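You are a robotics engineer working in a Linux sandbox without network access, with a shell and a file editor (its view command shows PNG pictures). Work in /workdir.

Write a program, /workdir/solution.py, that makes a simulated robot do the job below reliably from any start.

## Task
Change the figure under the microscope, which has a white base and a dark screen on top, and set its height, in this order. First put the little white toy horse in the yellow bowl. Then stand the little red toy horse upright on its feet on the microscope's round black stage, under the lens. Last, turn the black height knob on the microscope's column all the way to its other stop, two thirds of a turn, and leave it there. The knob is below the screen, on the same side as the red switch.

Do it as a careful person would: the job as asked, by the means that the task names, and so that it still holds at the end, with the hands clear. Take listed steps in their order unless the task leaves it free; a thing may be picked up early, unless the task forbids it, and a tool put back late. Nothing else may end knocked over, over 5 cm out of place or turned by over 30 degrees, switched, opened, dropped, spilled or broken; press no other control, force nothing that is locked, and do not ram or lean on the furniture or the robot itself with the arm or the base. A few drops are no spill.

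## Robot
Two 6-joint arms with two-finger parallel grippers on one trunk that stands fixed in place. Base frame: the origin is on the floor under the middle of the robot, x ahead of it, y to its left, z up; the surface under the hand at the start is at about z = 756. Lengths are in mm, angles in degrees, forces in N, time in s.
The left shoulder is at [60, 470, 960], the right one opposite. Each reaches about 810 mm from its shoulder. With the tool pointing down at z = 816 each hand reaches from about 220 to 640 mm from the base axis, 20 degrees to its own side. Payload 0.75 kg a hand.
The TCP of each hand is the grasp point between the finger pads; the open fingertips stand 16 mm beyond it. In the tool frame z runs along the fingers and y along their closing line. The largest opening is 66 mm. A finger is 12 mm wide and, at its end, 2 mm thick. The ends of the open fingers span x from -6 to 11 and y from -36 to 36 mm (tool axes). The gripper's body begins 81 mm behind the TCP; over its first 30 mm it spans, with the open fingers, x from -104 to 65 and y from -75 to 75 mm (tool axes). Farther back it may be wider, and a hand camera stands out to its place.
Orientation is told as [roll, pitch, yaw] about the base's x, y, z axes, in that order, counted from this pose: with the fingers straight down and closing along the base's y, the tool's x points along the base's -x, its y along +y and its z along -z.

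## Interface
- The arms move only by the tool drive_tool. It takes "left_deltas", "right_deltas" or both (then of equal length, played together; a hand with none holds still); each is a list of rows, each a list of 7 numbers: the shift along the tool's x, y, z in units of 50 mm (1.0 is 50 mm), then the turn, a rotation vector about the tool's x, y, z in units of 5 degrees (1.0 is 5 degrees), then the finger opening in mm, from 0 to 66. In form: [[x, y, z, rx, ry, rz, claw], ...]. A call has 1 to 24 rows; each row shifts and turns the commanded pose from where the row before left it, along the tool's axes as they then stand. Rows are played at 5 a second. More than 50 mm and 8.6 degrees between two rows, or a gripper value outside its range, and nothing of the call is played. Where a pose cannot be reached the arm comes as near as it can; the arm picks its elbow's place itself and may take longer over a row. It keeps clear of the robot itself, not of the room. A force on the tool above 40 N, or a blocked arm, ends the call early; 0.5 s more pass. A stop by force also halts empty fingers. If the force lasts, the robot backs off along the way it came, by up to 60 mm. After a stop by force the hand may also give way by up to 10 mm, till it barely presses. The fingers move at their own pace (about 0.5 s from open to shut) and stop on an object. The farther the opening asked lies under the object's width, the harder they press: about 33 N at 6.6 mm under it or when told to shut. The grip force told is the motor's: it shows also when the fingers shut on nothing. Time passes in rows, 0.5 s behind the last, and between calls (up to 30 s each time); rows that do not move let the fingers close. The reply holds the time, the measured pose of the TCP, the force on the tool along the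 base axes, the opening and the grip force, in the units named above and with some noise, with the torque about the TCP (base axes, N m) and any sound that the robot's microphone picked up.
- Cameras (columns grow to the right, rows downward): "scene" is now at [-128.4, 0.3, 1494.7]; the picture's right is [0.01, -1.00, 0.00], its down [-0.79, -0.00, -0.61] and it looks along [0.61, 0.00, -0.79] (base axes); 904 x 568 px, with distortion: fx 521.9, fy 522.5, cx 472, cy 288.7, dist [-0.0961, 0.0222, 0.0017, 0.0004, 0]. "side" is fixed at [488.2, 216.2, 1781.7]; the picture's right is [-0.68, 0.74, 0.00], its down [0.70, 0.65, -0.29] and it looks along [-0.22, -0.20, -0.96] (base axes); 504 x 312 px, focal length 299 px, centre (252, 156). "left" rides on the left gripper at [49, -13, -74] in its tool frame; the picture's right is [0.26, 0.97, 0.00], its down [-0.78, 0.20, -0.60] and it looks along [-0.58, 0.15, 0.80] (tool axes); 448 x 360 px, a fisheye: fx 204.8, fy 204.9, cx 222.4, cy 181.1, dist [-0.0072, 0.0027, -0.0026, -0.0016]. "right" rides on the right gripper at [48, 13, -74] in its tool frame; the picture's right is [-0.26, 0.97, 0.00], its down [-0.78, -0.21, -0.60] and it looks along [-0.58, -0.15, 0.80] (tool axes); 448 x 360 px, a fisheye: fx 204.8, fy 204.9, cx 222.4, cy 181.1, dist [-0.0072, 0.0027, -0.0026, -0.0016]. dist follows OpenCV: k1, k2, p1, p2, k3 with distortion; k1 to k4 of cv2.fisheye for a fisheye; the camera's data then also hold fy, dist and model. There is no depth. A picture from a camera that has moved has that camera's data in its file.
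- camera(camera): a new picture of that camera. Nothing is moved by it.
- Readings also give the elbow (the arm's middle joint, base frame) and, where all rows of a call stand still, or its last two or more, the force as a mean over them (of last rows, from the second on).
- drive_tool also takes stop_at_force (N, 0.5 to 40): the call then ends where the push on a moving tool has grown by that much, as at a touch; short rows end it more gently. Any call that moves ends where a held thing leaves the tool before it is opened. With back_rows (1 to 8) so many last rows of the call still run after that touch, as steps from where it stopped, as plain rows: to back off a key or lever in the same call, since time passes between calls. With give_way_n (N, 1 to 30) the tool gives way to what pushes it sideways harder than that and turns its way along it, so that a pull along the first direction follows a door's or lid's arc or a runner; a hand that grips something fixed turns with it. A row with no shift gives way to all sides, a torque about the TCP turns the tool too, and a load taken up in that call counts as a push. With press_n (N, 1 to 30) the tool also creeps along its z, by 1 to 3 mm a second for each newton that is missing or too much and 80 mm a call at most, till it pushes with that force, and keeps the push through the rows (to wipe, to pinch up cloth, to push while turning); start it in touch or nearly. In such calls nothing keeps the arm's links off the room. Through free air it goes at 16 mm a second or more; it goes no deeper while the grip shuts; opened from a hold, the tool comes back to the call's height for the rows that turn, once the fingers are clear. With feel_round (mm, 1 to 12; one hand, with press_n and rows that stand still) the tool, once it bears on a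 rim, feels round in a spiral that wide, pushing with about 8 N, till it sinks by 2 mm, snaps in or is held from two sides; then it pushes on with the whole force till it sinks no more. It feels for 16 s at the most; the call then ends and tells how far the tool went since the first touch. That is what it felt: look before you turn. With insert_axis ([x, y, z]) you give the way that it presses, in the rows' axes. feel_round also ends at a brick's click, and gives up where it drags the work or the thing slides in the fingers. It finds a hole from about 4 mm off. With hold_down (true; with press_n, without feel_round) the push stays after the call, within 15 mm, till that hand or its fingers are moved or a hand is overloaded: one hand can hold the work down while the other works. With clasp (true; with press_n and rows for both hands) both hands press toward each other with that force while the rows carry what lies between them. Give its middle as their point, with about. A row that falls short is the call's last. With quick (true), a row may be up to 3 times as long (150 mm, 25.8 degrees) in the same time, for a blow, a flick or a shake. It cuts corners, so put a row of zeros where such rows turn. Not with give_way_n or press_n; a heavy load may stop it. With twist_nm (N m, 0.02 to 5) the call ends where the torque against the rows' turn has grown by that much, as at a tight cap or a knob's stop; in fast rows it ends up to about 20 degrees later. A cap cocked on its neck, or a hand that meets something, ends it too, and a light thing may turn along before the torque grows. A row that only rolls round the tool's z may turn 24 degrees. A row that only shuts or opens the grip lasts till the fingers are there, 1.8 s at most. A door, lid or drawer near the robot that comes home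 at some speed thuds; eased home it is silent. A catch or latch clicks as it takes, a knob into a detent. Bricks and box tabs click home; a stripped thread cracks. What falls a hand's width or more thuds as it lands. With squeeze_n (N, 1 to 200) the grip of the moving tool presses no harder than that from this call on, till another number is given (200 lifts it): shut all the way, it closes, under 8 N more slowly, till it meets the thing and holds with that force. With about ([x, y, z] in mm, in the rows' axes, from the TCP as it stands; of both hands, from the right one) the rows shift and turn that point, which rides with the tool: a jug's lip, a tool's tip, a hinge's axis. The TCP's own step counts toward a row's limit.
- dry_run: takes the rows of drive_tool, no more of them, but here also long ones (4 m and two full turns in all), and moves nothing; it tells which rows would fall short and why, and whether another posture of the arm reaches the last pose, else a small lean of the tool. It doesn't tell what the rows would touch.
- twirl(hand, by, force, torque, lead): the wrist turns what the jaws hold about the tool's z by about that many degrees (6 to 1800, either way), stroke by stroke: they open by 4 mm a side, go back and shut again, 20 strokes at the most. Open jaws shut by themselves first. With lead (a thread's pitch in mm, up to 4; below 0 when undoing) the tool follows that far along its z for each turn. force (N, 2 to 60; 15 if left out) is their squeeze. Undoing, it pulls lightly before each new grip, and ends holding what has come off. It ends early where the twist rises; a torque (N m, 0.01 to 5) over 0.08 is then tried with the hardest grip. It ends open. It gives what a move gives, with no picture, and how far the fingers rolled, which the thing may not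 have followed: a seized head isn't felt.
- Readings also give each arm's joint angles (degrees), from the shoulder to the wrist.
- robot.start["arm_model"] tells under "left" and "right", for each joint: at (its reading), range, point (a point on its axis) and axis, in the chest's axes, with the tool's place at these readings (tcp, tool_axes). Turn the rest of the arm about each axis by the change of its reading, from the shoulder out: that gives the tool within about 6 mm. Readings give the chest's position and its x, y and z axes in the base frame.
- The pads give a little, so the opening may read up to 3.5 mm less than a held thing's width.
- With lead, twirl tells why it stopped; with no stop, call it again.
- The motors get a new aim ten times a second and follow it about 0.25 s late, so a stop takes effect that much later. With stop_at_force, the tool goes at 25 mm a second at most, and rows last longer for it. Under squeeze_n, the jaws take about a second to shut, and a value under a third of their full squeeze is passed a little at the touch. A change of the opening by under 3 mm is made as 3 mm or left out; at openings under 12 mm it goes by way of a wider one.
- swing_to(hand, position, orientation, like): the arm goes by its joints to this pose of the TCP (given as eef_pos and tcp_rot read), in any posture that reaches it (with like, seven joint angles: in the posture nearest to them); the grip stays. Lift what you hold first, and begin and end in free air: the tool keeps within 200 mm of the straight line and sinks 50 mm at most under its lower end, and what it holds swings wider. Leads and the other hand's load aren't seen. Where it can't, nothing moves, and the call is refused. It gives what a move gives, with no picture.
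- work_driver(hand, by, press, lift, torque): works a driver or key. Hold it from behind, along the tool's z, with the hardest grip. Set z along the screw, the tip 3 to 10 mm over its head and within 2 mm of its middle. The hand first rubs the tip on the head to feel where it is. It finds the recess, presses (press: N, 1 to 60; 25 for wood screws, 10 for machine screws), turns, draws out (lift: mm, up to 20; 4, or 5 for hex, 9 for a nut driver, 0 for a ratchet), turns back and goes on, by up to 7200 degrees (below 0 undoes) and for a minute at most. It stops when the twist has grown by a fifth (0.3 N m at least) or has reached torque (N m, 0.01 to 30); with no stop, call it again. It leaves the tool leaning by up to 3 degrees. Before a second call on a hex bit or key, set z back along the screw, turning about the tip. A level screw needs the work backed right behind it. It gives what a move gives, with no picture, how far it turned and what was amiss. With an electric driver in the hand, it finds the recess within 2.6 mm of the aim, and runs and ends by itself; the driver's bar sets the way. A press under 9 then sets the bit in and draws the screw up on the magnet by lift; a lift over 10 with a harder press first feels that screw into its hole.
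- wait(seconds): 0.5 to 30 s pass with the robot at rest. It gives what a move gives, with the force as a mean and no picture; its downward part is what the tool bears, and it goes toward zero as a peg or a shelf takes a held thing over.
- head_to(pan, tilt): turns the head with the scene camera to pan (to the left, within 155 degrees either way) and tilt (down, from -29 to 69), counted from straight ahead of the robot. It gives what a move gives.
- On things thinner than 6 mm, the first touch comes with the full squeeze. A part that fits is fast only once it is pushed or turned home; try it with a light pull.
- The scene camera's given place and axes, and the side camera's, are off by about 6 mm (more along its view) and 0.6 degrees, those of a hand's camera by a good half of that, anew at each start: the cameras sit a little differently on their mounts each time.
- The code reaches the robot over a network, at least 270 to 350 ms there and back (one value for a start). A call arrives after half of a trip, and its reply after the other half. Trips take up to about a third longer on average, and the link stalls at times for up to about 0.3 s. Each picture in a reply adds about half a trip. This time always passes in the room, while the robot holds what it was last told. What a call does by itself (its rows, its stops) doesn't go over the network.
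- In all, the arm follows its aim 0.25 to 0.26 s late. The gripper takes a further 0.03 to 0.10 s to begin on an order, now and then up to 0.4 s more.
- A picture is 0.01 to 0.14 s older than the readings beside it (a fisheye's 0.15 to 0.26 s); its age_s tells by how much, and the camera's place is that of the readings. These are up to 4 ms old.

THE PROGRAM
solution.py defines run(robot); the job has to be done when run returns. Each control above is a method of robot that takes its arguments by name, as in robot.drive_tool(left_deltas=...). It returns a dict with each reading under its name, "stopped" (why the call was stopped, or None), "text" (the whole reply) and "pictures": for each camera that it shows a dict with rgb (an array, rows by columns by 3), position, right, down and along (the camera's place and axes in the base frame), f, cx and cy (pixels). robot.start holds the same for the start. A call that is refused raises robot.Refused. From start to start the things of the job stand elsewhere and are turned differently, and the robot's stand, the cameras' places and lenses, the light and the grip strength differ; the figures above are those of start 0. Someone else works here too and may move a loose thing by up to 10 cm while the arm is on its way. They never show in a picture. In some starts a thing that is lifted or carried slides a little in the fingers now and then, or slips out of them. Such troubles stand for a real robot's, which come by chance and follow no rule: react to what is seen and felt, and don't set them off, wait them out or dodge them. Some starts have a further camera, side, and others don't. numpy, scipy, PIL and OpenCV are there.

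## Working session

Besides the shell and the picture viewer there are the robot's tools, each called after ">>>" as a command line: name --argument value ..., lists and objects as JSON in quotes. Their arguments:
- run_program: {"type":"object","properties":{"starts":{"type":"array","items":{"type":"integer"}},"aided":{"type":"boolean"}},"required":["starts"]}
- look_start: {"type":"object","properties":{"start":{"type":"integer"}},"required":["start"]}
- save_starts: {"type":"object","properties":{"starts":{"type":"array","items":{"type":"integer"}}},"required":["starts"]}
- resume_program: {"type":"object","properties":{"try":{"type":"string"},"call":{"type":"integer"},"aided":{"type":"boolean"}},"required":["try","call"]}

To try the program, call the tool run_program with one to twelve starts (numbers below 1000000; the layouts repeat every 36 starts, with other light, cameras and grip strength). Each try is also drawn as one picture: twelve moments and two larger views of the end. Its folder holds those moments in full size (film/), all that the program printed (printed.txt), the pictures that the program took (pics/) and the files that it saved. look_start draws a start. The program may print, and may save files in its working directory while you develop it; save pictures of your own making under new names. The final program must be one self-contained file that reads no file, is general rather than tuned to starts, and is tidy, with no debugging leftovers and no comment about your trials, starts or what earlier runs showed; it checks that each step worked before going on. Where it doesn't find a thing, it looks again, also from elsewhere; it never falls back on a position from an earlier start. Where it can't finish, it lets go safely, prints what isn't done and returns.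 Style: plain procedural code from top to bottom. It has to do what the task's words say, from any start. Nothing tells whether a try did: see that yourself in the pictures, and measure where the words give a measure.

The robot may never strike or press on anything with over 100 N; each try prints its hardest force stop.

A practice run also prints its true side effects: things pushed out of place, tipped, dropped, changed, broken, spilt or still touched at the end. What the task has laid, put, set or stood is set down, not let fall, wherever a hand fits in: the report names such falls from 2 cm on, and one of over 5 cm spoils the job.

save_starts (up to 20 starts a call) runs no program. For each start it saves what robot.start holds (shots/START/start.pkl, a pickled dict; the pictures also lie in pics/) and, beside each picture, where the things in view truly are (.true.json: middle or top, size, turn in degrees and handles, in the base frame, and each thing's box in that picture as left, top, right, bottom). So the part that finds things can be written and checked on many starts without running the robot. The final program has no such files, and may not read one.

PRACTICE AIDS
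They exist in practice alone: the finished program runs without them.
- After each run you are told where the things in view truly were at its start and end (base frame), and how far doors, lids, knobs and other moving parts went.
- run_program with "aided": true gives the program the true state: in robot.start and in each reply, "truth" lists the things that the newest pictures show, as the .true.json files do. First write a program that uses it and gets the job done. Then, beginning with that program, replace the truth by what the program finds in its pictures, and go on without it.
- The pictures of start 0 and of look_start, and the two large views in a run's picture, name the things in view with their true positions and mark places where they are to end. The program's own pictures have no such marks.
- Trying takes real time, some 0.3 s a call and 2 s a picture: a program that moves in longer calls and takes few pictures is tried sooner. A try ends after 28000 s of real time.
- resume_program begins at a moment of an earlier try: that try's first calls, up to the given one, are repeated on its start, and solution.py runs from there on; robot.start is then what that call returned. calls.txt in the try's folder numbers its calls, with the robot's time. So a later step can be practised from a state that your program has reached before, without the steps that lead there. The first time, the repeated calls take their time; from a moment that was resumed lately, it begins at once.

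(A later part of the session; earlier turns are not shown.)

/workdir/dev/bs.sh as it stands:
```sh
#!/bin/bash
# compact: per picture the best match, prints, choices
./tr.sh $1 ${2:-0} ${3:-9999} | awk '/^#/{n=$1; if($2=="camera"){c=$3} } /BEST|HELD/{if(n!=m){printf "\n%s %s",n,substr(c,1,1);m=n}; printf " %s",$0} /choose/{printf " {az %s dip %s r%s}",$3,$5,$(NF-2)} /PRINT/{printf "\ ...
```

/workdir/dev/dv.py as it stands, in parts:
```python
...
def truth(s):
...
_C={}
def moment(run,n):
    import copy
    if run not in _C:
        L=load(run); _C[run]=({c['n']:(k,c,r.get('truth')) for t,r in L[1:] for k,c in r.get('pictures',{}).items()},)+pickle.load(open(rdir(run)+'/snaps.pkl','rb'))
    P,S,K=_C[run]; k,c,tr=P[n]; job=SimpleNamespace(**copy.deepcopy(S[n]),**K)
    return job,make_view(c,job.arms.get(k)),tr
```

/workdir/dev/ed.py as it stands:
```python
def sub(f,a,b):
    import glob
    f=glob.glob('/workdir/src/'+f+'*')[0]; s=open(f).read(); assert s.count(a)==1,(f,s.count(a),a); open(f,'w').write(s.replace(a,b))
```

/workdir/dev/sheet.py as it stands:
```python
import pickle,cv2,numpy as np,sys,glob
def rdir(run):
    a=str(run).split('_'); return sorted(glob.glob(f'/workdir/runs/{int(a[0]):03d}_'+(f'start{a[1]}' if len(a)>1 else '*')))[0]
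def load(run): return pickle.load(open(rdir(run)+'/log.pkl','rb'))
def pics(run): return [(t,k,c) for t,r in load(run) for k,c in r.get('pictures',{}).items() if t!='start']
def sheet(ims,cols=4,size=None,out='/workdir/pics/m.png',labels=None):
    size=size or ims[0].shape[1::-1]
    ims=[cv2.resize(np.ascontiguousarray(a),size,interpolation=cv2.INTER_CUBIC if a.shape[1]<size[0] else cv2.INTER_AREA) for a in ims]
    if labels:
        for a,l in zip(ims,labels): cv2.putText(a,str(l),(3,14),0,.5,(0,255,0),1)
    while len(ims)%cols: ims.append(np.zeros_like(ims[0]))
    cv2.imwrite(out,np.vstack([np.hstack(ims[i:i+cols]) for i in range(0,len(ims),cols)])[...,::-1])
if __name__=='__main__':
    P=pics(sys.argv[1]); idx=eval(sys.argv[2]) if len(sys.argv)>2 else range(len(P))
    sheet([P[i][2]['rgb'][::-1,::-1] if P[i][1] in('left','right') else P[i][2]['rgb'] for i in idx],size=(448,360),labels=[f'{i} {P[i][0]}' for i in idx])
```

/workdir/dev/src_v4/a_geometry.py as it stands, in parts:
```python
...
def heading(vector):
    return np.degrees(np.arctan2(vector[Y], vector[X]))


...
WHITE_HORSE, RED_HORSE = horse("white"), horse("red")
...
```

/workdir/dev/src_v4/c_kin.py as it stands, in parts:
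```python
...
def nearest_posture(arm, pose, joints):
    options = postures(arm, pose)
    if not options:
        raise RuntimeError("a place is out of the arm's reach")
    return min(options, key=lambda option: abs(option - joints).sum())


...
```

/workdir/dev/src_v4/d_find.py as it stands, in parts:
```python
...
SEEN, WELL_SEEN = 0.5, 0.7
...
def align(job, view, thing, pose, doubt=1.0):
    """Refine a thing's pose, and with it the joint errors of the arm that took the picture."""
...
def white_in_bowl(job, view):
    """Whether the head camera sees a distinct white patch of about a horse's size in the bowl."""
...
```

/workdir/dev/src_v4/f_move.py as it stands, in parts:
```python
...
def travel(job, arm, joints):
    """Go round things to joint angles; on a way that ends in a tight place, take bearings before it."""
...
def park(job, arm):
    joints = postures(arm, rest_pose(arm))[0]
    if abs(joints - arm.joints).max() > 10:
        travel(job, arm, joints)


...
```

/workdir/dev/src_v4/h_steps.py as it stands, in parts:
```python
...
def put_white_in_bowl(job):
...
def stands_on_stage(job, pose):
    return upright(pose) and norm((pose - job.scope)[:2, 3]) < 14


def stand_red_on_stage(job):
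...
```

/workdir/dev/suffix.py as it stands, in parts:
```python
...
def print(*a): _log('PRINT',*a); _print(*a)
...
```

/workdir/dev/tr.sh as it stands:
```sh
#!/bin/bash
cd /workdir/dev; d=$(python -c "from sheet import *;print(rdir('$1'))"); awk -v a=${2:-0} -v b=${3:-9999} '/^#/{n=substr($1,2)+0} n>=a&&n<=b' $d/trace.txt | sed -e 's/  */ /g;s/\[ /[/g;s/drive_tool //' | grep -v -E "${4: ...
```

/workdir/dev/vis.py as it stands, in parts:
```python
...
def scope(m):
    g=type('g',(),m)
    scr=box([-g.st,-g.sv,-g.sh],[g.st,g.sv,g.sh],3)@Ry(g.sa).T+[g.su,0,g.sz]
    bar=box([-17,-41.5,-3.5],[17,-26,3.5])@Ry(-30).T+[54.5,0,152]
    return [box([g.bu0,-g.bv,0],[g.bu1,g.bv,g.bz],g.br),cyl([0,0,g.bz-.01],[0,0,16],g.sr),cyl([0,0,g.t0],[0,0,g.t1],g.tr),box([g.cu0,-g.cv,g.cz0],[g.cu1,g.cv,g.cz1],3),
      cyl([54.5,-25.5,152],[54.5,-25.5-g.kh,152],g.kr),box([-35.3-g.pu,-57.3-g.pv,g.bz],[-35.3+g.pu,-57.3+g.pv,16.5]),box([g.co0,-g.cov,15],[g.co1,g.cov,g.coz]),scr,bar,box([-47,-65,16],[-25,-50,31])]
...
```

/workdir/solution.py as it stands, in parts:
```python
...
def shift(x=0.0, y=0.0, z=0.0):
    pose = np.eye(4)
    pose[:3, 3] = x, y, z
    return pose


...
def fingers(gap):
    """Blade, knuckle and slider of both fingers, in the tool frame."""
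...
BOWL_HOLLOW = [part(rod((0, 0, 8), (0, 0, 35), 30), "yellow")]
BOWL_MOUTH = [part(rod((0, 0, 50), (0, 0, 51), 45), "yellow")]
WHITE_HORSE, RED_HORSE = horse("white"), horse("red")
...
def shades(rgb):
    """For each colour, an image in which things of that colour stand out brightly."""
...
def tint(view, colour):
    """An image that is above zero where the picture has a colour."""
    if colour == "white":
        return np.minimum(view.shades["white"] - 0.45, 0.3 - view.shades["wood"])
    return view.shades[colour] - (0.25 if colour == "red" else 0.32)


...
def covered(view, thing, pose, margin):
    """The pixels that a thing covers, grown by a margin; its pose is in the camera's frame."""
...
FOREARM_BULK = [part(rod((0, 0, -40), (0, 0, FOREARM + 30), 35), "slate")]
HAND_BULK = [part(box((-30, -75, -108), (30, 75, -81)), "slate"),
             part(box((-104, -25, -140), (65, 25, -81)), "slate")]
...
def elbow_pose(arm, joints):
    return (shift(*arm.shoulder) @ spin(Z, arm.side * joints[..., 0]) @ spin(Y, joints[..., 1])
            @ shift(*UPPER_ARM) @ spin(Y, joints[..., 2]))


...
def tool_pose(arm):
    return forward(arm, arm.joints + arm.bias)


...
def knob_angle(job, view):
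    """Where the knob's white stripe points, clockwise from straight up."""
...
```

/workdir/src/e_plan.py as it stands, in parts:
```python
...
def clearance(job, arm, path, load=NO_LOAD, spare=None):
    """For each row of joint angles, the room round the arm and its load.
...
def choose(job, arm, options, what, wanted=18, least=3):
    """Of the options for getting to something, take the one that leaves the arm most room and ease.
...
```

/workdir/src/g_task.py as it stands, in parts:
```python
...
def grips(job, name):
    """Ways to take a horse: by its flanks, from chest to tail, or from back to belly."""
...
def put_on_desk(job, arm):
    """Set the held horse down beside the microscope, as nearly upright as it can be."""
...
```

>>> run_program --starts '[18012,18013,18014,18015,18016,18017]' --aided true

```text
start 18012: the program ran to its end; ended at 627 s after 219 calls; force stops 0; side effects: none; picture: runs/026_start18012/film.png
truly, at the start (base frame, mm): toy horse middle [491.0, -22.0, 795.0], turned 90.0 degrees; trinket bowl middle [422.0, 187.0, 782.0], turned 175.0 degrees; toy horse middle [411.0, -363.0, 779.0], turned 56.0 degrees; coin microscope stage top [491.0, -27.0, 772.0], turned -120.0 degrees; coin microscope focus dial middle [522.0, -83.0, 908.0], turned to 0.0 degrees (shut 0.0, open 240.0); coin microscope middle [512.0, -40.0, 901.0], turned -120.0 degrees; coin microscope lamp switch middle [430.0, -59.0, 777.0], turned to -0.0 degrees (shut 0.0, open 40.0); coin microscope plug middle [605.0, 110.0, 777.0], turned 89.0 degrees; desk lamp arm middle [646.0, -134.0, 1292.0], turned to 0.1 degrees (shut -15.0, open 35.0); coin microscope cord middle [648.0, 35.0, 770.0]; model lorry middle [670.0, 200.0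, 776.0], turned 110.0 degrees
truly, at the end (base frame, mm): toy horse middle [426.0, 186.0, 772.0], turned -45.0 degrees; trinket bowl middle [423.0, 187.0, 782.0], turned 175.0 degrees; toy horse middle [497.0, -25.0, 795.0], turned 0.0 degrees; coin microscope stage top [492.0, -28.0, 772.0], turned -120.0 degrees; coin microscope focus dial middle [523.0, -84.0, 908.0], turned to 240.0 degrees (shut 0.0, open 240.0)
truly, parts that move: coin microscope focus dial turns from 0 (shut) to 240 (open) degrees: 0 at the start, 0 to 240 on the way, 240 at the end; coin microscope lamp switch turns from 0 (shut) to 40 (open) degrees: -0 at the start, -0 to -0 on the way, -0 at the end; desk lamp arm turns from -15 (shut) to 35 (open) degrees: 0.1 at the start, 0.1 to 0.1 on the way, 0.1 at the end; calculator point key slides from 0 (shut) to 2 (open) mm: -0 at the start, -0 to -0 on the way, -0 at the end; calculator zero key slides from 0 (shut) to 2 (open) mm: -0 at the start, -0 to -0 on the way, -0 at the end; calculator equals key slides from 0 (shut) to 2 (open) mm: -0 at the start, -0 to -0 on the way, -0 at the end; calculator plus key slides from 0 (shut) to 2 (open) mm: -0 at the start, -0 to -0 on the way, -0 at the end; calculator five key slides from 0 (shut) to 2 (open) mm: -0 at the start, -0 to -0 on the way, -0 at the end
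XX drop left [462.  49. 864.]
Trouble: held thing left
Trouble: the white horse slipped out of the fingers
XX drop right [ 486. -261.  846.]
Trouble: held thing left
Trouble: the red horse slipped out of the fingers
Trouble: the hand cannot get to the stage with this grip
Done: the white horse is in the bowl, the red one on the stage, the knob at its other stop.

start 18013: the program ran to its end; ended at 630 s after 182 calls; force stops 0; side effects: lead horse tipped; lead horse on the floor; lead horse was dropped, not set down; picture: runs/026_start18013/film.png
truly, at the start (base frame, mm): toy horse middle [491.0, 28.0, 795.0], turned 90.0 degrees; trinket bowl middle [447.0, 269.0, 782.0], turned -53.0 degrees; toy horse middle [378.0, -260.0, 779.0], turned -178.0 degrees; coin microscope stage top [491.0, 23.0, 772.0], turned -120.0 degrees; coin microscope focus dial middle [522.0, -33.0, 908.0], turned to 0.0 degrees (shut 0.0, open 240.0); coin microscope middle [512.0, 10.0, 901.0], turned -120.0 degrees; coin microscope lamp switch middle [430.0, -9.0, 777.0], turned to -0.0 degrees (shut 0.0, open 40.0); coin microscope plug middle [605.0, 160.0, 777.0], turned 89.0 degrees; desk lamp arm middle [646.0, -84.0, 1292.0], turned to 0.1 degrees (shut -15.0, open 35.0); coin microscope cord middle [648.0, 85.0, 770.0]
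truly, at the end (base frame, mm): toy horse middle [449.0, 265.0, 773.0], turned -130.0 degrees; trinket bowl middle [448.0, 269.0, 782.0], turned -51.0 degrees; toy horse middle [110.0, -315.0, 8.0], turned -128.0 degrees; coin microscope stage top [491.0, 23.0, 772.0], turned -120.0 degrees; coin microscope focus dial middle [522.0, -33.0, 908.0], turned to 0.0 degrees (shut 0.0, open 240.0)
truly, parts that move: coin microscope focus dial turns from 0 (shut) to 240 (open) degrees: 0 at the start, 0 to 0 on the way, 0 at the end; coin microscope lamp switch turns from 0 (shut) to 40 (open) degrees: -0 at the start, -0 to -0 on the way, -0 at the end; desk lamp arm turns from -15 (shut) to 35 (open) degrees: 0.1 at the start, 0.1 to 0.1 on the way, 0.1 at the end; calculator zero key slides from 0 (shut) to 2 (open) mm: -0 at the start, -0 to -0 on the way, -0 at the end; calculator point key slides from 0 (shut) to 2 (open) mm: -0 at the start, -0 to -0 on the way, -0 at the end; calculator equals key slides from 0 (shut) to 2 (open) mm: -0 at the start, -0 to -0 on the way, -0 at the end; calculator two key slides from 0 (shut) to 2 (open) mm: -0 at the start, -0 to -0 on the way, -0 at the end; calculator three key slides from 0 (shut) to 2 (open) mm: -0 at the start, -0 to -0 on the way, -0 at the end
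XX drop left [495. 164. 864.]
Trouble: held thing left
Trouble: the white horse slipped out of the fingers
XX drop right [ 335. -234.  838.]
Trouble: held thing left
Trouble: the red horse slipped out of the fingers
Trouble: the red horse is not where it seemed to be
Trouble: the red horse is not where it seemed to be
Trouble: the red horse is not where it seemed to be
Trouble: the red horse is not where it seemed to be
Trouble: right hand out of reach, approached as far as the arm can
Trouble: the red horse is not where it seemed to be
Trouble: the red horse is not where it seemed to be
Trouble: right hand out of reach, approached as far as the arm can
Not done: standing the red horse on the stage; turning the knob to its other stop; seeing that both horses are in their places

start 18014: the program ran to its end; ended at 794 s after 262 calls; force stops 0; side effects: none; picture: runs/026_start18014/film.png
truly, at the start (base frame, mm): toy horse middle [491.0, -22.0, 795.0], turned 90.0 degrees; trinket bowl middle [463.0, 241.0, 782.0], turned 90.0 degrees; toy horse middle [486.0, -331.0, 779.0], turned 74.0 degrees; coin microscope stage top [491.0, -27.0, 772.0], turned -120.0 degrees; coin microscope focus dial middle [522.0, -83.0, 908.0], turned to 0.0 degrees (shut 0.0, open 240.0); coin microscope middle [512.0, -40.0, 901.0], turned -120.0 degrees; coin microscope lamp switch middle [430.0, -59.0, 777.0], turned to -0.0 degrees (shut 0.0, open 40.0); coin microscope plug middle [605.0, 110.0, 777.0], turned 89.0 degrees; desk lamp arm middle [646.0, -134.0, 1292.0], turned to 0.1 degrees (shut -15.0, open 35.0); coin microscope cord middle [648.0, 35.0, 770.0]; model lorry middle [670.0, 200.0, 776.0], turned 110.0 degrees
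truly, at the end (base frame, mm): toy horse middle [461.0, 244.0, 773.0], turned 155.0 degrees; trinket bowl middle [464.0, 242.0, 782.0], turned 92.0 degrees; toy horse middle [489.0, -23.0, 795.0], turned 50.0 degrees; coin microscope stage top [492.0, -28.0, 772.0], turned -119.0 degrees; coin microscope focus dial middle [524.0, -84.0, 908.0], turned to 240.0 degrees (shut 0.0, open 240.0)
truly, parts that move: coin microscope focus dial turns from 0 (shut) to 240 (open) degrees: 0 at the start, 0 to 240 on the way, 240 at the end; coin microscope lamp switch turns from 0 (shut) to 40 (open) degrees: -0 at the start, -0 to -0 on the way, -0 at the end; desk lamp arm turns from -15 (shut) to 35 (open) degrees: 0.1 at the start, 0.1 to 0.1 on the way, 0.1 at the end; calculator equals key slides from 0 (shut) to 2 (open) mm: -0 at the start, -0 to -0 on the way, -0 at the end; calculator point key slides from 0 (shut) to 2 (open) mm: -0 at the start, -0 to -0 on the way, -0 at the end; calculator plus key slides from 0 (shut) to 2 (open) mm: -0 at the start, -0 to -0 on the way, -0 at the end; calculator zero key slides from 0 (shut) to 2 (open) mm: -0 at the start, -0 to -0 on the way, -0 at the end; calculator three key slides from 0 (shut) to 2 (open) mm: -0 at the start, -0 to -0 on the way, -0 at the end
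XX drop left [477. 136. 859.]
Trouble: held thing left
Trouble: the white horse slipped out of the fingers
XX drop right [ 439. -153.  834.]
Trouble: held thing left
Trouble: the red horse slipped out of the fingers
Trouble: the hand cannot get to the stage with this grip
Trouble: stopped in row 17 (right hand): the held thing left the tool; the commanded pose is now the measured one
Trouble: the red horse slipped out of the fingers
Trouble: stopped in row 5 (right hand): the held thing left the tool; the commanded pose is now the measured one
Done: the white horse is in the bowl, the red one on the stage, the knob at its other stop.

start 18015: the program ran to its end; ended at 613 s after 132 calls; force stops 0; side effects: lead horse was dropped, not set down; toy horse was let fall 8 cm into its place; picture: runs/026_start18015/film.png
truly, at the start (base frame, mm): toy horse middle [491.0, -21.0, 795.0], turned 90.0 degrees; trinket bowl middle [440.0, 292.0, 782.0], turned -146.0 degrees; toy horse middle [468.0, -280.0, 779.0], turned -132.0 degrees; coin microscope stage top [491.0, -27.0, 772.0], turned -120.0 degrees; coin microscope focus dial middle [522.0, -83.0, 908.0], turned to 0.0 degrees (shut 0.0, open 240.0); coin microscope middle [512.0, -39.0, 901.0], turned -120.0 degrees; coin microscope lamp switch middle [430.0, -58.0, 777.0], turned to -0.0 degrees (shut 0.0, open 40.0); coin microscope plug middle [605.0, 110.0, 777.0], turned 89.0 degrees; desk lamp arm middle [646.0, -134.0, 1292.0], turned to 0.1 degrees (shut -15.0, open 35.0); coin microscope cord middle [648.0, 35.0, 770.0]; model lorry middle [670.0, 200.0, 776.0], turned 110.0 degrees
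truly, at the end (base frame, mm): toy horse middle [475.0, 245.0, 764.0], turned 11.0 degrees; trinket bowl middle [440.0, 292.0, 782.0], turned -146.0 degrees; toy horse middle [468.0, -280.0, 779.0], turned -132.0 degrees; coin microscope stage top [491.0, -27.0, 772.0], turned -120.0 degrees; coin microscope focus dial middle [522.0, -83.0, 908.0], turned to 0.0 degrees (shut 0.0, open 240.0)
truly, parts that move: coin microscope focus dial turns from 0 (shut) to 240 (open) degrees: 0 at the start, 0 to 0 on the way, 0 at the end; coin microscope lamp switch turns from 0 (shut) to 40 (open) degrees: -0 at the start, -0 to -0 on the way, -0 at the end; desk lamp arm turns from -15 (shut) to 35 (open) degrees: 0.1 at the start, 0.1 to 0.1 on the way, 0.1 at the end; calculator point key slides from 0 (shut) to 2 (open) mm: -0 at the start, -0 to -0 on the way, -0 at the end; calculator equals key slides from 0 (shut) to 2 (open) mm: -0 at the start, -0 to -0 on the way, -0 at the end; calculator zero key slides from 0 (shut) to 2 (open) mm: -0 at the start, -0 to -0 on the way, -0 at the end; calculator plus key slides from 0 (shut) to 2 (open) mm: -0 at the start, -0 to -0 on the way, -0 at the end; calculator two key slides from 0 (shut) to 2 (open) mm: -0 at the start, -0 to -0 on the way, -0 at the end
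XX drop left [444. 160. 850.]
Trouble: held thing left
Trouble: the white horse slipped out of the fingers
Trouble: the hand cannot get to the white horse
Trouble: the hand cannot get to the white horse
Trouble: the hand cannot get to the white horse
Trouble: the hand cannot get to the white horse
Trouble: the hand cannot get to the white horse
Trouble: the hand cannot get to the white horse
Trouble: the hand cannot get to the white horse
Trouble: the hand cannot get to the white horse
Not done: putting the white horse in the bowl; standing the red horse on the stage; turning the knob to its other stop; seeing that both horses are in their places

start 18016: the program ran to its end; ended at 713 s after 242 calls; force stops 0; side effects: none; picture: runs/026_start18016/film.png
truly, at the start (base frame, mm): toy horse middle [441.0, -22.0, 795.0], turned 90.0 degrees; trinket bowl middle [334.0, 216.0, 782.0], turned -54.0 degrees; toy horse middle [335.0, -334.0, 779.0], turned -38.0 degrees; coin microscope stage top [441.0, -27.0, 772.0], turned -120.0 degrees; coin microscope focus dial middle [472.0, -83.0, 908.0], turned to 0.0 degrees (shut 0.0, open 240.0); coin microscope middle [462.0, -40.0, 901.0], turned -120.0 degrees; coin microscope lamp switch middle [380.0, -59.0, 777.0], turned to -0.0 degrees (shut 0.0, open 40.0); coin microscope plug middle [555.0, 110.0, 777.0], turned 89.0 degrees; desk lamp arm middle [596.0, -134.0, 1292.0], turned to 0.1 degrees (shut -15.0, open 35.0); coin microscope cord middle [598.0, 35.0, 770.0]; model lorry middle [620.0, 200.0, 776.0], turned 110.0 degrees
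truly, at the end (base frame, mm): toy horse middle [328.0, 209.0, 774.0], turned -122.0 degrees; trinket bowl middle [337.0, 217.0, 782.0], turned -54.0 degrees; toy horse middle [443.0, -36.0, 795.0], turned -18.0 degrees; coin microscope stage top [441.0, -27.0, 772.0], turned -120.0 degrees; coin microscope focus dial middle [473.0, -84.0, 908.0], turned to 240.0 degrees (shut 0.0, open 240.0)
truly, parts that move: coin microscope focus dial turns from 0 (shut) to 240 (open) degrees: 0 at the start, 0 to 240 on the way, 240 at the end; coin microscope lamp switch turns from 0 (shut) to 40 (open) degrees: -0 at the start, -0 to -0 on the way, -0 at the end; desk lamp arm turns from -15 (shut) to 35 (open) degrees: 0.1 at the start, 0.1 to 0.1 on the way, 0.1 at the end; calculator zero key slides from 0 (shut) to 2 (open) mm: -0 at the start, -0 to -0 on the way, -0 at the end; calculator point key slides from 0 (shut) to 2 (open) mm: -0 at the start, -0 to -0 on the way, -0 at the end; calculator equals key slides from 0 (shut) to 2 (open) mm: -0 at the start, -0 to -0 on the way, -0 at the end; calculator one key slides from 0 (shut) to 2 (open) mm: -0 at the start, -0 to -0 on the way, -0 at the end; calculator two key slides from 0 (shut) to 2 (open) mm: -0 at the start, -0 to -0 on the way, -0 at the end
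XX drop left [381.  91. 851.]
Trouble: held thing left
Trouble: the white horse slipped out of the fingers
XX drop right [ 372. -370.  856.]
Trouble: held thing left
Trouble: the red horse slipped out of the fingers
Trouble: the hand cannot get to the stage with this grip
Trouble: the hand cannot get to the stage with this grip
Done: the white horse is in the bowl, the red one on the stage, the knob at its other stop.

start 18017: the program ran to its end; ended at 482 s after 171 calls; force stops 0; side effects: none; picture: runs/026_start18017/film.png
truly, at the start (base frame, mm): toy horse middle [441.0, 28.0, 795.0], turned 90.0 degrees; trinket bowl middle [367.0, 360.0, 782.0], turned 34.0 degrees; toy horse middle [467.0, -295.0, 779.0], turned 157.0 degrees; coin microscope stage top [441.0, 23.0, 772.0], turned -120.0 degrees; coin microscope focus dial middle [472.0, -33.0, 908.0], turned to 0.0 degrees (shut 0.0, open 240.0); coin microscope middle [462.0, 10.0, 901.0], turned -120.0 degrees; coin microscope lamp switch middle [380.0, -9.0, 777.0], turned to -0.0 degrees (shut 0.0, open 40.0); coin microscope plug middle [555.0, 160.0, 777.0], turned 89.0 degrees; coin microscope cord middle [598.0, 85.0, 770.0]; desk lamp arm middle [596.0, -84.0, 1292.0], turned to 0.1 degrees (shut -15.0, open 35.0); model lorry middle [620.0, 250.0, 776.0], turned 110.0 degrees; calculator equals key middle [702.0, 134.0, 771.0], slid to -0.0 (shut 0.0, open 2.0); calculator plus key middle [702.0, 112.0, 771.0], slid to -0.0 (shut 0.0, open 2.0); calculator point key middle [702.0, 156.0, 771.0], slid to -0.0 (shut 0.0, open 2.0); calculator zero key middle [702.0, 178.0, 771.0], slid to -0.0 (shut 0.0, open 2.0)
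truly, at the end (base frame, mm): toy horse middle [363.0, 363.0, 773.0], turned 65.0 degrees; trinket bowl middle [367.0, 361.0, 782.0], turned 35.0 degrees; toy horse middle [438.0, 15.0, 795.0], turned -61.0 degrees; coin microscope stage top [441.0, 20.0, 772.0], turned -118.0 degrees; coin microscope focus dial middle [473.0, -35.0, 908.0], turned to 240.0 degrees (shut 0.0, open 240.0)
truly, parts that move: coin microscope focus dial turns from 0 (shut) to 240 (open) degrees: 0 at the start, 0 to 240 on the way, 240 at the end; coin microscope lamp switch turns from 0 (shut) to 40 (open) degrees: -0 at the start, -0 to -0 on the way, -0 at the end; desk lamp arm turns from -15 (shut) to 35 (open) degrees: 0.1 at the start, 0.1 to 0.1 on the way, 0.1 at the end; calculator equals key slides from 0 (shut) to 2 (open) mm: -0 at the start, -0 to -0 on the way, -0 at the end; calculator plus key slides from 0 (shut) to 2 (open) mm: -0 at the start, -0 to -0 on the way, -0 at the end; calculator point key slides from 0 (shut) to 2 (open) mm: -0 at the start, -0 to -0 on the way, -0 at the end; calculator zero key slides from 0 (shut) to 2 (open) mm: -0 at the start, -0 to -0 on the way, -0 at the end; calculator one key slides from 0 (shut) to 2 (open) mm: -0 at the start, -0 to -0 on the way, -0 at the end
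XX drop left [412. 111. 838.]
Trouble: held thing left
Trouble: the white horse slipped out of the fingers
XX drop right [ 398. -119.  837.]
Trouble: held thing left
Trouble: the red horse slipped out of the fingers
Done: the white horse is in the bowl, the red one on the stage, the knob at its other stop.
```

```bash
cd /workdir/dev; ./bs.sh 26_18014 90 235; ./tr.sh 26_18014 0 999 'fit|miss' | grep -B9 -A1 'left the tool' | cut -c1-135 | head -50; ./tr.sh 26_18013 0 999 'fit|miss|truth' | grep -B5 'PRINT.*out of reach' | cut -c1-150
```

```text
#92 Trouble: the red horse slipped out of the fingers
#99 s [508 -147 778] y-163 t0 0.29 [529 -142 764] y36 t93 0.69 [477 -118 778] y151 t0 0.0 {az 60 dip 35 r[53]}
#102 r [525 -141 766] y41 t92 0.83 [534 -129 763] y40 t93 0.69 [534 -129 763] y40 t93 0.69 {az -127 dip 120 r[11]}
#105 r [524 -141 766] y45 t92 0.87
#119 r H[521 -143 842] y54 t96 T [0.6 0.2 11]  {az -184 dip 87 r[12]}
#128 Trouble: the hand cannot get to the stage with this grip
#135 s [497 -227 764 ] y14 t96 0.76 {az 60 dip 35 r[46]}
#138 r [498 -227 763] y14 t96 0.93 [494 -231 763] y14 t95 0.96 {az -256 dip 110 r[14]}
#144 r [497 -229 763] y13 t97 0.94
#160 r H[499 -227 835] y14 t97 T [2. -0.2 12]  {az 70 dip 21 r[13]}
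#162 Trouble: stopped in row 17 (right hand): the held thing left the tool;
#165 Trouble: the red horse slipped out of the fingers
#173 s [613 -355 778] y45 t0 0.0 [555 -422 778] y-135 t0 0.0 [538 -548 774] y-92 t66 0.67 {az 60 dip 50 r[71]}
#176 r [538 -549 774] y-90 t66 0.32 [548 -563 764] y-56 t95 0.93 {az -146 dip 120 r[12]}
#179 r [549 -562 764] y-52 t94 0.81
#188 r H[549 -562 841] y-52 t91 T [1. -0.6 9.2]  {az -16 dip 29 r[13]}
#194 r H[424 -1.6 815] y69 t4 T [1.5 -0.8 7.4] 
#197 r H[475 -12 802] y72 t3 T [0.7 -0.9 9.1] 
#199 r H[494 -17 799] y74 t2 T [0.7 -1. 9. ] 
#204 Trouble: stopped in row 5 (right hand): the held thing left the tool; 
#212 r H[429 -4.5 816] y75 t6 T [-5.9 -0.8 8.9]  {az -8 dip 34 r[8.5]}
#216 r H[429 -11 810] y82 t2 T [-6.9 -0.6 10] 
#218 r H[473 -14 804] y82 t2 T [-7.1 -0.5 10] 
#220 r H[494 -17 799] y81 t3 T [-7.2 -0.4 11] 
#223 r H[497 -18 796] y82 t3 T [-8. -0.5 11] 
#225 r H[497 -18 796] y82 t3 T [-8.4 -0.6 11] 
#231 r [496 -19 794] y83 t0 0.59
#157 glide<withdraw<pick_up 5 t 492.8 [489.9, -228.3, 773.9] q [36 47 75 161 -67 119] F [3 3 -2] Mz 0.04 gap 38.7 9.9 
#158 glide<withdraw<pick_up 5 t 494.6 [491.1, -227.2, 777.5] q [36 46 75 161 -67 119] F [7 4 -2] Mz 0.03 gap 38.7 10.2 
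#159 glide<withdraw<pick_up 12 t 497.8 [490.6, -227.5, 849.2] q [36 40 73 162 -75 115] F [2 2 -3] Mz -0.03 gap 38.7 9.6 
#160 camera right stand_red_on_stage
 truth [461.0, 244.0, 773.0] 155.0 102 [756.0, 791.0]
 truth [492.0, -232.0, 840.0] 13.0 97 [827.0, 853.0]
 HELD [499. -227.9 835.7] yaw 14 tilt 97 in tool [2. -0.2 12.7] 
 choose az 70 dip 21 way [-0.3 -0.9 0.2] q [29. 40. 109. -56. -48. 27.] room [13.2] 3.0 s
 route room [23 24 30 40 54 57 37 26 34 37 28 25 30 26 34] zmax 888.0 0.8 s
#161 travel<stand_on_stage<stand_red_on 24 t 508.1 [546.4, -365.7, 868.9] q [32 37 93 112 -69 96] F [1 1 0] Mz -0.02 gap 23.4 0.1 stopp
#162 swing_to anchor_command<travel<stand_on_sta 0 t 509.1 [545.9, -365.8, 867.9] q [32 37 93 112 -69 96] F [4 2 -4] Mz -0.02 gap 5.1 0
PRINT Trouble: stopped in row 17 (right hand): the held thing left the tool; the commanded pose is now the measured one
#163 set_fingers<back_out 2 t 510.4 [238.8, 481.5, 1076.8] q [-2 -34 118 -1 96 0] F [-1 0 0] Mz -0.01 gap 52.5 0.1 {'left_mean force': 
--
 HELD [475.1 -12.8 802.8] yaw 72 tilt 3 in tool [0.7 -0.9 9.1] 
#198 glide<stand_on_stage<stand_red_on_ 7 t 627.3 [480.6, -20.9, 797.2] q [63 62 58 113 -65 -69] F [6 15 -4] Mz -0.0 gap 36.0 9.5 
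#199 camera right stand_on_stage<stand_red_on_stage
 truth [461.0, 244.0, 773.0] 155.0 102 [756.0, 791.0]
 truth [487.0, -20.0, 797.0] 59.0 6 [771.0, 822.0]
 HELD [494.2 -17.8 799.7] yaw 74 tilt 2 in tool [0.7 -1. 9. ] 
#200 glide<stand_on_stage<stand_red_on_ 5 t 631.8 [484.3, -22.6, 795.1] q [62 62 57 113 -65 -69] F [2 5 -2] Mz 0.04 gap 36.0 9.6 
#201 glide<stand_on_stage<stand_red_on_ 5 t 633.6 [484.5, -22.2, 794.9] q [62 62 57 113 -65 -69] F [7 12 -2] Mz 0.06 gap 36.0 9.3 
#202 glide<stand_on_stage<stand_red_on_ 5 t 635.4 [484.4, -21.7, 794.6] q [62 62 57 112 -65 -69] F [-4 -8 4] Mz 0.07 gap 36.0 9.8 
#203 glide<stand_on_stage<stand_red_on_ 5 t 637.4 [482.6, -23.8, 787.6] q [62 63 58 113 -64 -69] F [-2 -4 2] Mz 0.02 gap 31.2 9.7 stopp
#204 swing_to anchor_command<glide<stand_on_stag 0 t 638.4 [482.6, -23.8, 787.7] q [62 63 58 113 -64 -69] F [-1 2 1] Mz -0.0 gap 31.2 9
PRINT Trouble: stopped in row 5 (right hand): the held thing left the tool; the commanded pose is now the measured one
#205 set_fingers<back_out 2 t 639.6 [238.8, 481.5, 1076.8] q [-2 -34 118 -1 96 0] F [-2 0 0] Mz -0.01 gap 52.5 0.0 {'left_mean force': 
 BEST [485.7 -73. 778.6] yaw -30 tilt 0 0.0
 choose az 80 dip 50 way [0. 0. 0.] q [19. 7. 139. -107. -36. 56.] room [66.3] 0.2 s
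 route room [127 142 153 158 172 189 183 168 149 140 128 118 134 106 79] zmax 1079.0 0.0 s
#153 travel<peer_at<locate_horse 24 t 522.8 [469.2, -384.6, 941.3] q [12 -4 135 -81 0 41] F [1 1 1] Mz -0.08 gap 32.0 0.0 {'right hand out of reach, a
#154 swing_to anchor_command<travel<peer_at 0 t 523.9 [469.2, -384.6, 941.3] q [12 -4 135 -80 0 40] F [-3 -2 -1] Mz -0.06 gap 32.0 0.0 
PRINT Trouble: right hand out of reach, approached as far as the arm can
--
#175 set_fingers<back_out 2 t 613.6 [244.9, 479.5, 1080.4] q [-2 -33 116 -1 96 -3] F [-7 -1 -6] Mz 0.01 gap 41.7 0.2 {'left_mean force': [-6.66, 0.04,
#176 set_fingers<back_out 2 t 614.9 [341.1, -271.3, 845.2] q [14 13 130 -123 -48 53] F [-8 0 -2] Mz -0.01 gap 32.0 0.0 {'left_mean force': [-6.96, 0.2
 route room [67 90 129 103 101 105 104 116 142 168 182 187 169 160 137] zmax 1080.0 0.0 s
#177 travel<park<back_out 24 t 619.0 [522.0, -403.1, 977.7] q [8 -1 126 -78 -1 28] F [3 -2 -1] Mz -0.02 gap 32.0 0.0 {'right hand out of reach, approa
#178 swing_to anchor_command<travel<park 0 t 620.2 [522.0, -403.5, 978.0] q [8 -1 126 -78 -1 28] F [-3 -3 0] Mz -0.02 gap 32.0 0.0 
PRINT Trouble: right hand out of reach, approached as far as the arm can
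```

```bash
cd /workdir/dev; python - <<'E'
from sheet import *
L=load('26_18013')
for t,r in L:
    if t.startswith(('153 ','177 ')): print([ (k,r[k]) for k in r if 'reach' in k], r['right_joint angles'])
E
./tr.sh 26_18013 153 159 'fit|miss|truth' | cut -c1-130;  ./tr.sh 26_18013 179 185 'fit|miss|truth' | cut -c1-130; grep -l 'out of reach' ../runs/0{1,2}*/trace.txt; sed -n 177p ../runs/026_start18013/calls.txt | cut -c1-400
```

```text
[('right hand out of reach, approached as far as the arm can', "row 23 (row 23: the arm can't take that pose from this posture; short by 15.0 mm and 3.0 degrees)")] [11.9, -4.4, 0.0, 134.6, -80.8, 0.3, 40.7]
[('right hand out of reach, approached as far as the arm can', "row 16 (row 16: the arm can't take that pose from this posture; short by 16.0 mm and 4.0 degrees)")] [7.8, -0.9, 0.0, 125.5, -78.4, -1.0, 28.3]
#153 travel<peer_at<locate_horse 24 t 522.8 [469.2, -384.6, 941.3] q [12 -4 135 -81 0 41] F [1 1 1] Mz -0.08 gap 32.0 0.0 {'right 
#154 swing_to anchor_command<travel<peer_at 0 t 523.9 [469.2, -384.6, 941.3] q [12 -4 135 -80 0 40] F [-3 -2 -1] Mz -0.06 gap 32.0
PRINT Trouble: right hand out of reach, approached as far as the arm can
#155 set_fingers<back_out 2 t 525.1 [244.7, 479.5, 1080.2] q [-2 -33 116 -1 96 -3] F [-8 0 -7] Mz 0.01 gap 41.7 0.1 {'left_mean fo
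#156 set_fingers<back_out 2 t 526.4 [469.2, -384.6, 941.3] q [12 -4 135 -80 0 40] F [-3 -1 0] Mz -0.08 gap 32.0 0.2 {'left_mean fo
 route room [119 130 144 153 172 183 188 172 160 154 152 133] zmax 1080.0 0.0 s
#157 travel<park<back_out 24 t 532.1 [240.6, -482.4, 1077.2] q [-4 -32 116 0 98 -3] F [2 0 -8] Mz 0.04 gap 32.0 0.0 
#158 travel<park<back_out 3 t 533.5 [239.5, -481.6, 1076.6] q [-4 -33 117 0 98 -3] F [9 0 7] Mz 0.01 gap 32.0 0.0 
#179 set_fingers<back_out<give_up 2 t 621.5 [244.9, 479.5, 1080.4] q [-2 -33 116 -1 96 -3] F [-7 0 -6] Mz -0.03 gap 41.7 0.1 {'lef
#180 set_fingers<back_out<give_up 2 t 622.7 [522.0, -403.5, 978.0] q [8 -1 126 -78 -1 28] F [-3 -3 1] Mz -0.07 gap 32.0 0.2 {'left
 route room [103 103 108 123 147 166 179 190 174 164 158 135] zmax 1080.0 0.0 s
#181 travel<park<back_out 24 t 628.4 [240.3, -482.8, 1077.3] q [-4 -33 116 0 98 -3] F [3 1 -7] Mz 0.01 gap 32.0 0.0 
#182 travel<park<back_out 3 t 629.8 [239.7, -481.7, 1077.6] q [-4 -33 116 0 98 -3] F [2 -2 -1] Mz 0.0 gap 32.0 0.0 
PRINT Not done: standing the red horse on the stage; turning the knob to its other stop; seeing that both horses are in their plac
../runs/012_start4/trace.txt
../runs/026_start18013/trace.txt
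177 619.0 s drive_tool
```

```bash
cd /workdir/dev; cat > w3.py <<'E'
from dv import *
import re,dv
W=[];K=[];R=[];S=[]
for d in sorted(glob.glob('/workdir/runs/02[56]_*')):
    run=d.split('/')[-1][1:3]+'_'+d.split('start')[1]; L=open(d+'/trace.txt').read().split('\n'); w=[];k=[]
    for i,l in enumerate(L):
        m=re.match(r'#(\d+) camera (\w+) (\S+)',l)
        if not m: continue
        n=int(m.group(1))
        if 'glance' in l:
            job,view,_=moment(run,n)
            for arm in job.arms.values():
                view.free[covered(view, HAND_BULK + fingers(arm.gap), inv(view.pose) @ tool_pose(arm), 4)] = 0
                view.free[covered(view, FOREARM_BULK, inv(view.pose) @ elbow_pose(arm, arm.joints), 4)] = 0
            bowl = inv(view.pose) @ job.places["bowl"]
            inside = covered(view, BOWL_HOLLOW, bowl, 0) & covered(view, BOWL_MOUTH, bowl, 0) & (view.free > 0)
            paler = ndimage.black_tophat(view.shades["wood"], int(30 * view.picture["f"] / norm(bowl[:3, 3])))
            patch = inside & (paler > 0.2) & (tint(view, "white") > 0)
            w.append(int(100*patch.sum()/covered(view, WHITE_HORSE, bowl @ shift(z=28), 0).sum()))
            if 'check_horses' in l: k.append('red '+L[i+2].split()[3])
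        if m.group(3)=='turn_knob':
            job,view,_=moment(run,n); k.append(int(knob_angle(job,view)))
    print(run,w[:2],w[-2:],k); dv._C.clear()
E
python w3.py; python -m pyflakes ../solution.py 2>&1 | head -3; cat ../src/*.py | awk 'length>110' | wc -l;  cat ../src/*.py | awk 'length>119'
```

```text
25_14400 [0, 0] [68, 65] [-119, -118, -119, -119, 120, 'red 72']
25_14401 [0, 0] [74, 73] [-119, -118, -121, -121, 120, 'red 75']
25_14402 [0, 0] [58, 61] [-121, -119, -121, -121, 120, 'red 62']
25_14403 [0, 0] [67, 66] [-120, -119, -120, -120, 121, 'red 74']
25_14404 [0, 0] [71, 73] [-121, -120, -121, -120, 119, 'red 69']
25_14405 [0, 2] [82, 83] [-121, -121, -121, -120, 121, 'red 74']
25_14406 [0, 0] [73, 77] [-120, -119, -119, -120, 120, 'red 70']
25_14407 [0, 0] [67, 70] [-120, -118, -120, -119, 119, 'red 68']
25_14408 [0, 0] [74, 75] [-119, -118, -119, -119, 120, 'red 72']
25_14409 [0, 2] [74, 75] [-121, -120, -120, -120, 120, 'red 70']
25_14410 [0, 0] [71, 71] [-121, -119, -121, -121, 119, 'red 68']
25_14411 [0, 0] [68, 66] [-121, -121, -119, -120, 119, 'red 70']
26_18012 [0, 0] [76, 75] [-121, -119, -119, -119, 120, 'red 795.0]']
26_18013 [0, 0] [0, 69] []
26_18014 [0, 0] [57, 57] [-121, -119, -120, -121, 119, 'red 795.0]']
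26_18015 [0, 0] [0, 0] []
26_18016 [6, 6] [81, 84] [-120, -119, -120, -120, 120, 'red 795.0]']
26_18017 [0, 0] [59, 62] [-119, -120, -120, -120, 119, 'red 795.0]']
python3.13: No module named pyflakes
6
```

```bash
cd /workdir/dev; cat > w4.py <<'E'
from dv import *
import os
T=[truth(i) for i in range(26) if os.path.exists(f'/workdir/shots/{i}')]
B=np.array([(t['bowl']-t['scope'])[:2,3] for t in T]); Rr=np.array([(t['red']-t['scope'])[:2,3] for t in T])
print(len(T),B.min(0),B.max(0),Rr.min(0),Rr.max(0))
for run in ('25_14404','25_14410','26_18013'):
    job,_,_=moment(run,11); arm=job.arms['left']; arm.opening=50.
    print(run,job.scope[:3,3])
    for dy in (140,160,180,200):
        row=[]
        for dx in (-140,-110,-80,-50,-20,10):
            job.places['bowl']=shift(*job.scope[:3,3]+(dx,dy,0))
            try:
                t,w,q=choose(job,arm,grips(job,'white horse'),'white horse'); row.append(f"{heading(t[:,Y])-90:5.0f}/{clearance(job,arm,nearest_posture(arm,t,q)[None],spare='white horse')[0]:3.0f}")
            except RuntimeError: row.append('    -    ')
        print(dy,*row)
E
python w4.py
```

```text
26 [-107.  174.] [ 35. 351.] [-149.4 -361.7] [  45.6 -158.1]
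25_14404 [399.9 -34.  756. ]
140   -75/ 11   -88/  6     2/ 10     2/ 10     2/ 10     2/ 10
160   -75/ 11   -62/ 12     2/ 10     2/ 10     2/ 10   -62/  8
180   -62/ 15   -62/ 15   -62/ 12     2/ 10   -62/ 15   -62/ 15
200   -62/ 15   -62/ 15   -62/ 15   -62/ 10   -62/ 15   -62/ 15
25_14410 [497.5 -69.9 756. ]
140   -75/  9   -75/  4     -         -         -         -    
160   -75/  9   -75/  6   -62/ 13     -         -       -62/  8
180   -62/ 13   -75/  9   -62/  8   -75/  6   -62/ 13   -62/ 13
200   -62/ 13   -62/ 13   -62/ 13   -62/  8   -62/ 13   -62/ 13
26_18013 [493.9  30.  756. ]
140   -76/  8   -76/  8     1/ 10     1/ 10     1/ 10     1/ 10
160   -63/ 14   -63/ 14   -63/ 14     1/ 10     1/ 10     1/ 10
180   -63/ 14   -63/ 14   -63/  9   -63/  9   -63/  9   -63/ 14
200   -63/ 14   -63/ 14   -63/ 14   -63/  9   -63/ 14   -63/ 14
```

```bash
cd /workdir/dev; python - <<'E'
from ed import sub
sub('e','def choose(job, arm, options, what, wanted=18, least=3):','def best_option(job, arm, options, what, wanted=18, least=3):')
sub('e','''    or left there. Returns the pose, the way out and the joint angles at the start of the way in.
''','''    or left there. Returns the pose, the way out and the joint angles at the start of the way in,
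    or None if no option will do.
''')
sub('e','''    if not best:
        raise RuntimeError("the hand cannot get to the " + what)
    return best
''','''    return best


def choose(job, arm, options, what, *room):
    best = best_option(job, arm, options, what, *room)
    if not best:
        raise RuntimeError(f"the {arm.name} hand cannot get to the {what}")
    return best
''')
sub('g','''def pick_up(job, arm):''','''def arm_for(job, name, *sides):
    """The arm that is to handle a horse: the one that holds it, or else the first that can take it."""
    arms = [job.arms[side] for side in sides]
    able = [arm for arm in arms if arm.held is not None]
    able = able or [arm for arm in arms if best_option(job, arm, grips(job, name), name)] or arms
    able[0].horse = name
    return able[0]


def pick_up(job, arm):''')
sub('h','''    arm = job.arms["left"]
    if arm.held is None:''','''    arm = arm_for(job, "white horse", "left", "right")
    if arm.held is None:''')
sub('h','range(-120, 61, 15)','range(-120, 121, 15)')
sub('h','''    arm = job.arms["right"]
    if arm.held is None:''','''    arm = arm_for(job, "red horse", "right", "left")
    if arm.held is None:''')
sub('h','''    try:
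        choice = choose(job, arm, options, "stage with this grip")
    except RuntimeError:
        put_on_desk(job, arm)
        raise
''','''    choice = best_option(job, arm, options, "stage")
    if not choice:
        put_on_desk(job, arm)
        raise RuntimeError("the red horse needs another grip to fit under the lens")
''')
sub('h','''    arm.opening = 32.0
    travel(''','''    park(job, job.arms["left"])
    arm.opening = 32.0
    travel(''')
sub('h','''    pose = job.places["red horse"]
    if not white_in_bowl(job, view):
        put_white_in_bowl(job)
    if align(job, view, RED_HORSE, pose).support < SEEN or not stands_on_stage(job, pose):
        stand_red_on_stage(job)
        park(job, job.arms["right"])
''','''    pose = job.places.get("red horse")
    if pose is None or align(job, view, RED_HORSE, pose).support < SEEN or not stands_on_stage(job, pose):
        stand_red_on_stage(job)
    elif not white_in_bowl(job, view):
        put_white_in_bowl(job)
    else:
        return
    raise RuntimeError("a horse did not show in its place")
''')
E
grep -n "opening" ../src/*.py | cut -c1-140
```

```text
../src/c_kin.py:66:                          command=tool, opening=66.0, mount=inv(tool) @ view.pose, bias=np.zeros(6))
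../src/e_plan.py:27:    blade = np.array([(x, side * (arm.opening / 2 + y), z) for side in (1, -1) for z in range(-60, 1, 12)
../src/f_move.py:31:            rows.append([*(step_between(arm.command, pose) / (50, 50, 50, 5, 5, 5)).tolist(), arm.opening])
../src/f_move.py:90:def set_fingers(job, arm, opening, **options):
../src/f_move.py:91:    arm.opening = float(opening)
../src/g_task.py:122:    arm.opening = 50.0
../src/g_task.py:125:    arm.opening = min(66.0, width + 24)
../src/h_steps.py:73:    arm.opening = 32.0
../src/h_steps.py:126:    set_fingers(job, arm, 0 if arm.held is not None else max(arm.opening, 32))
```

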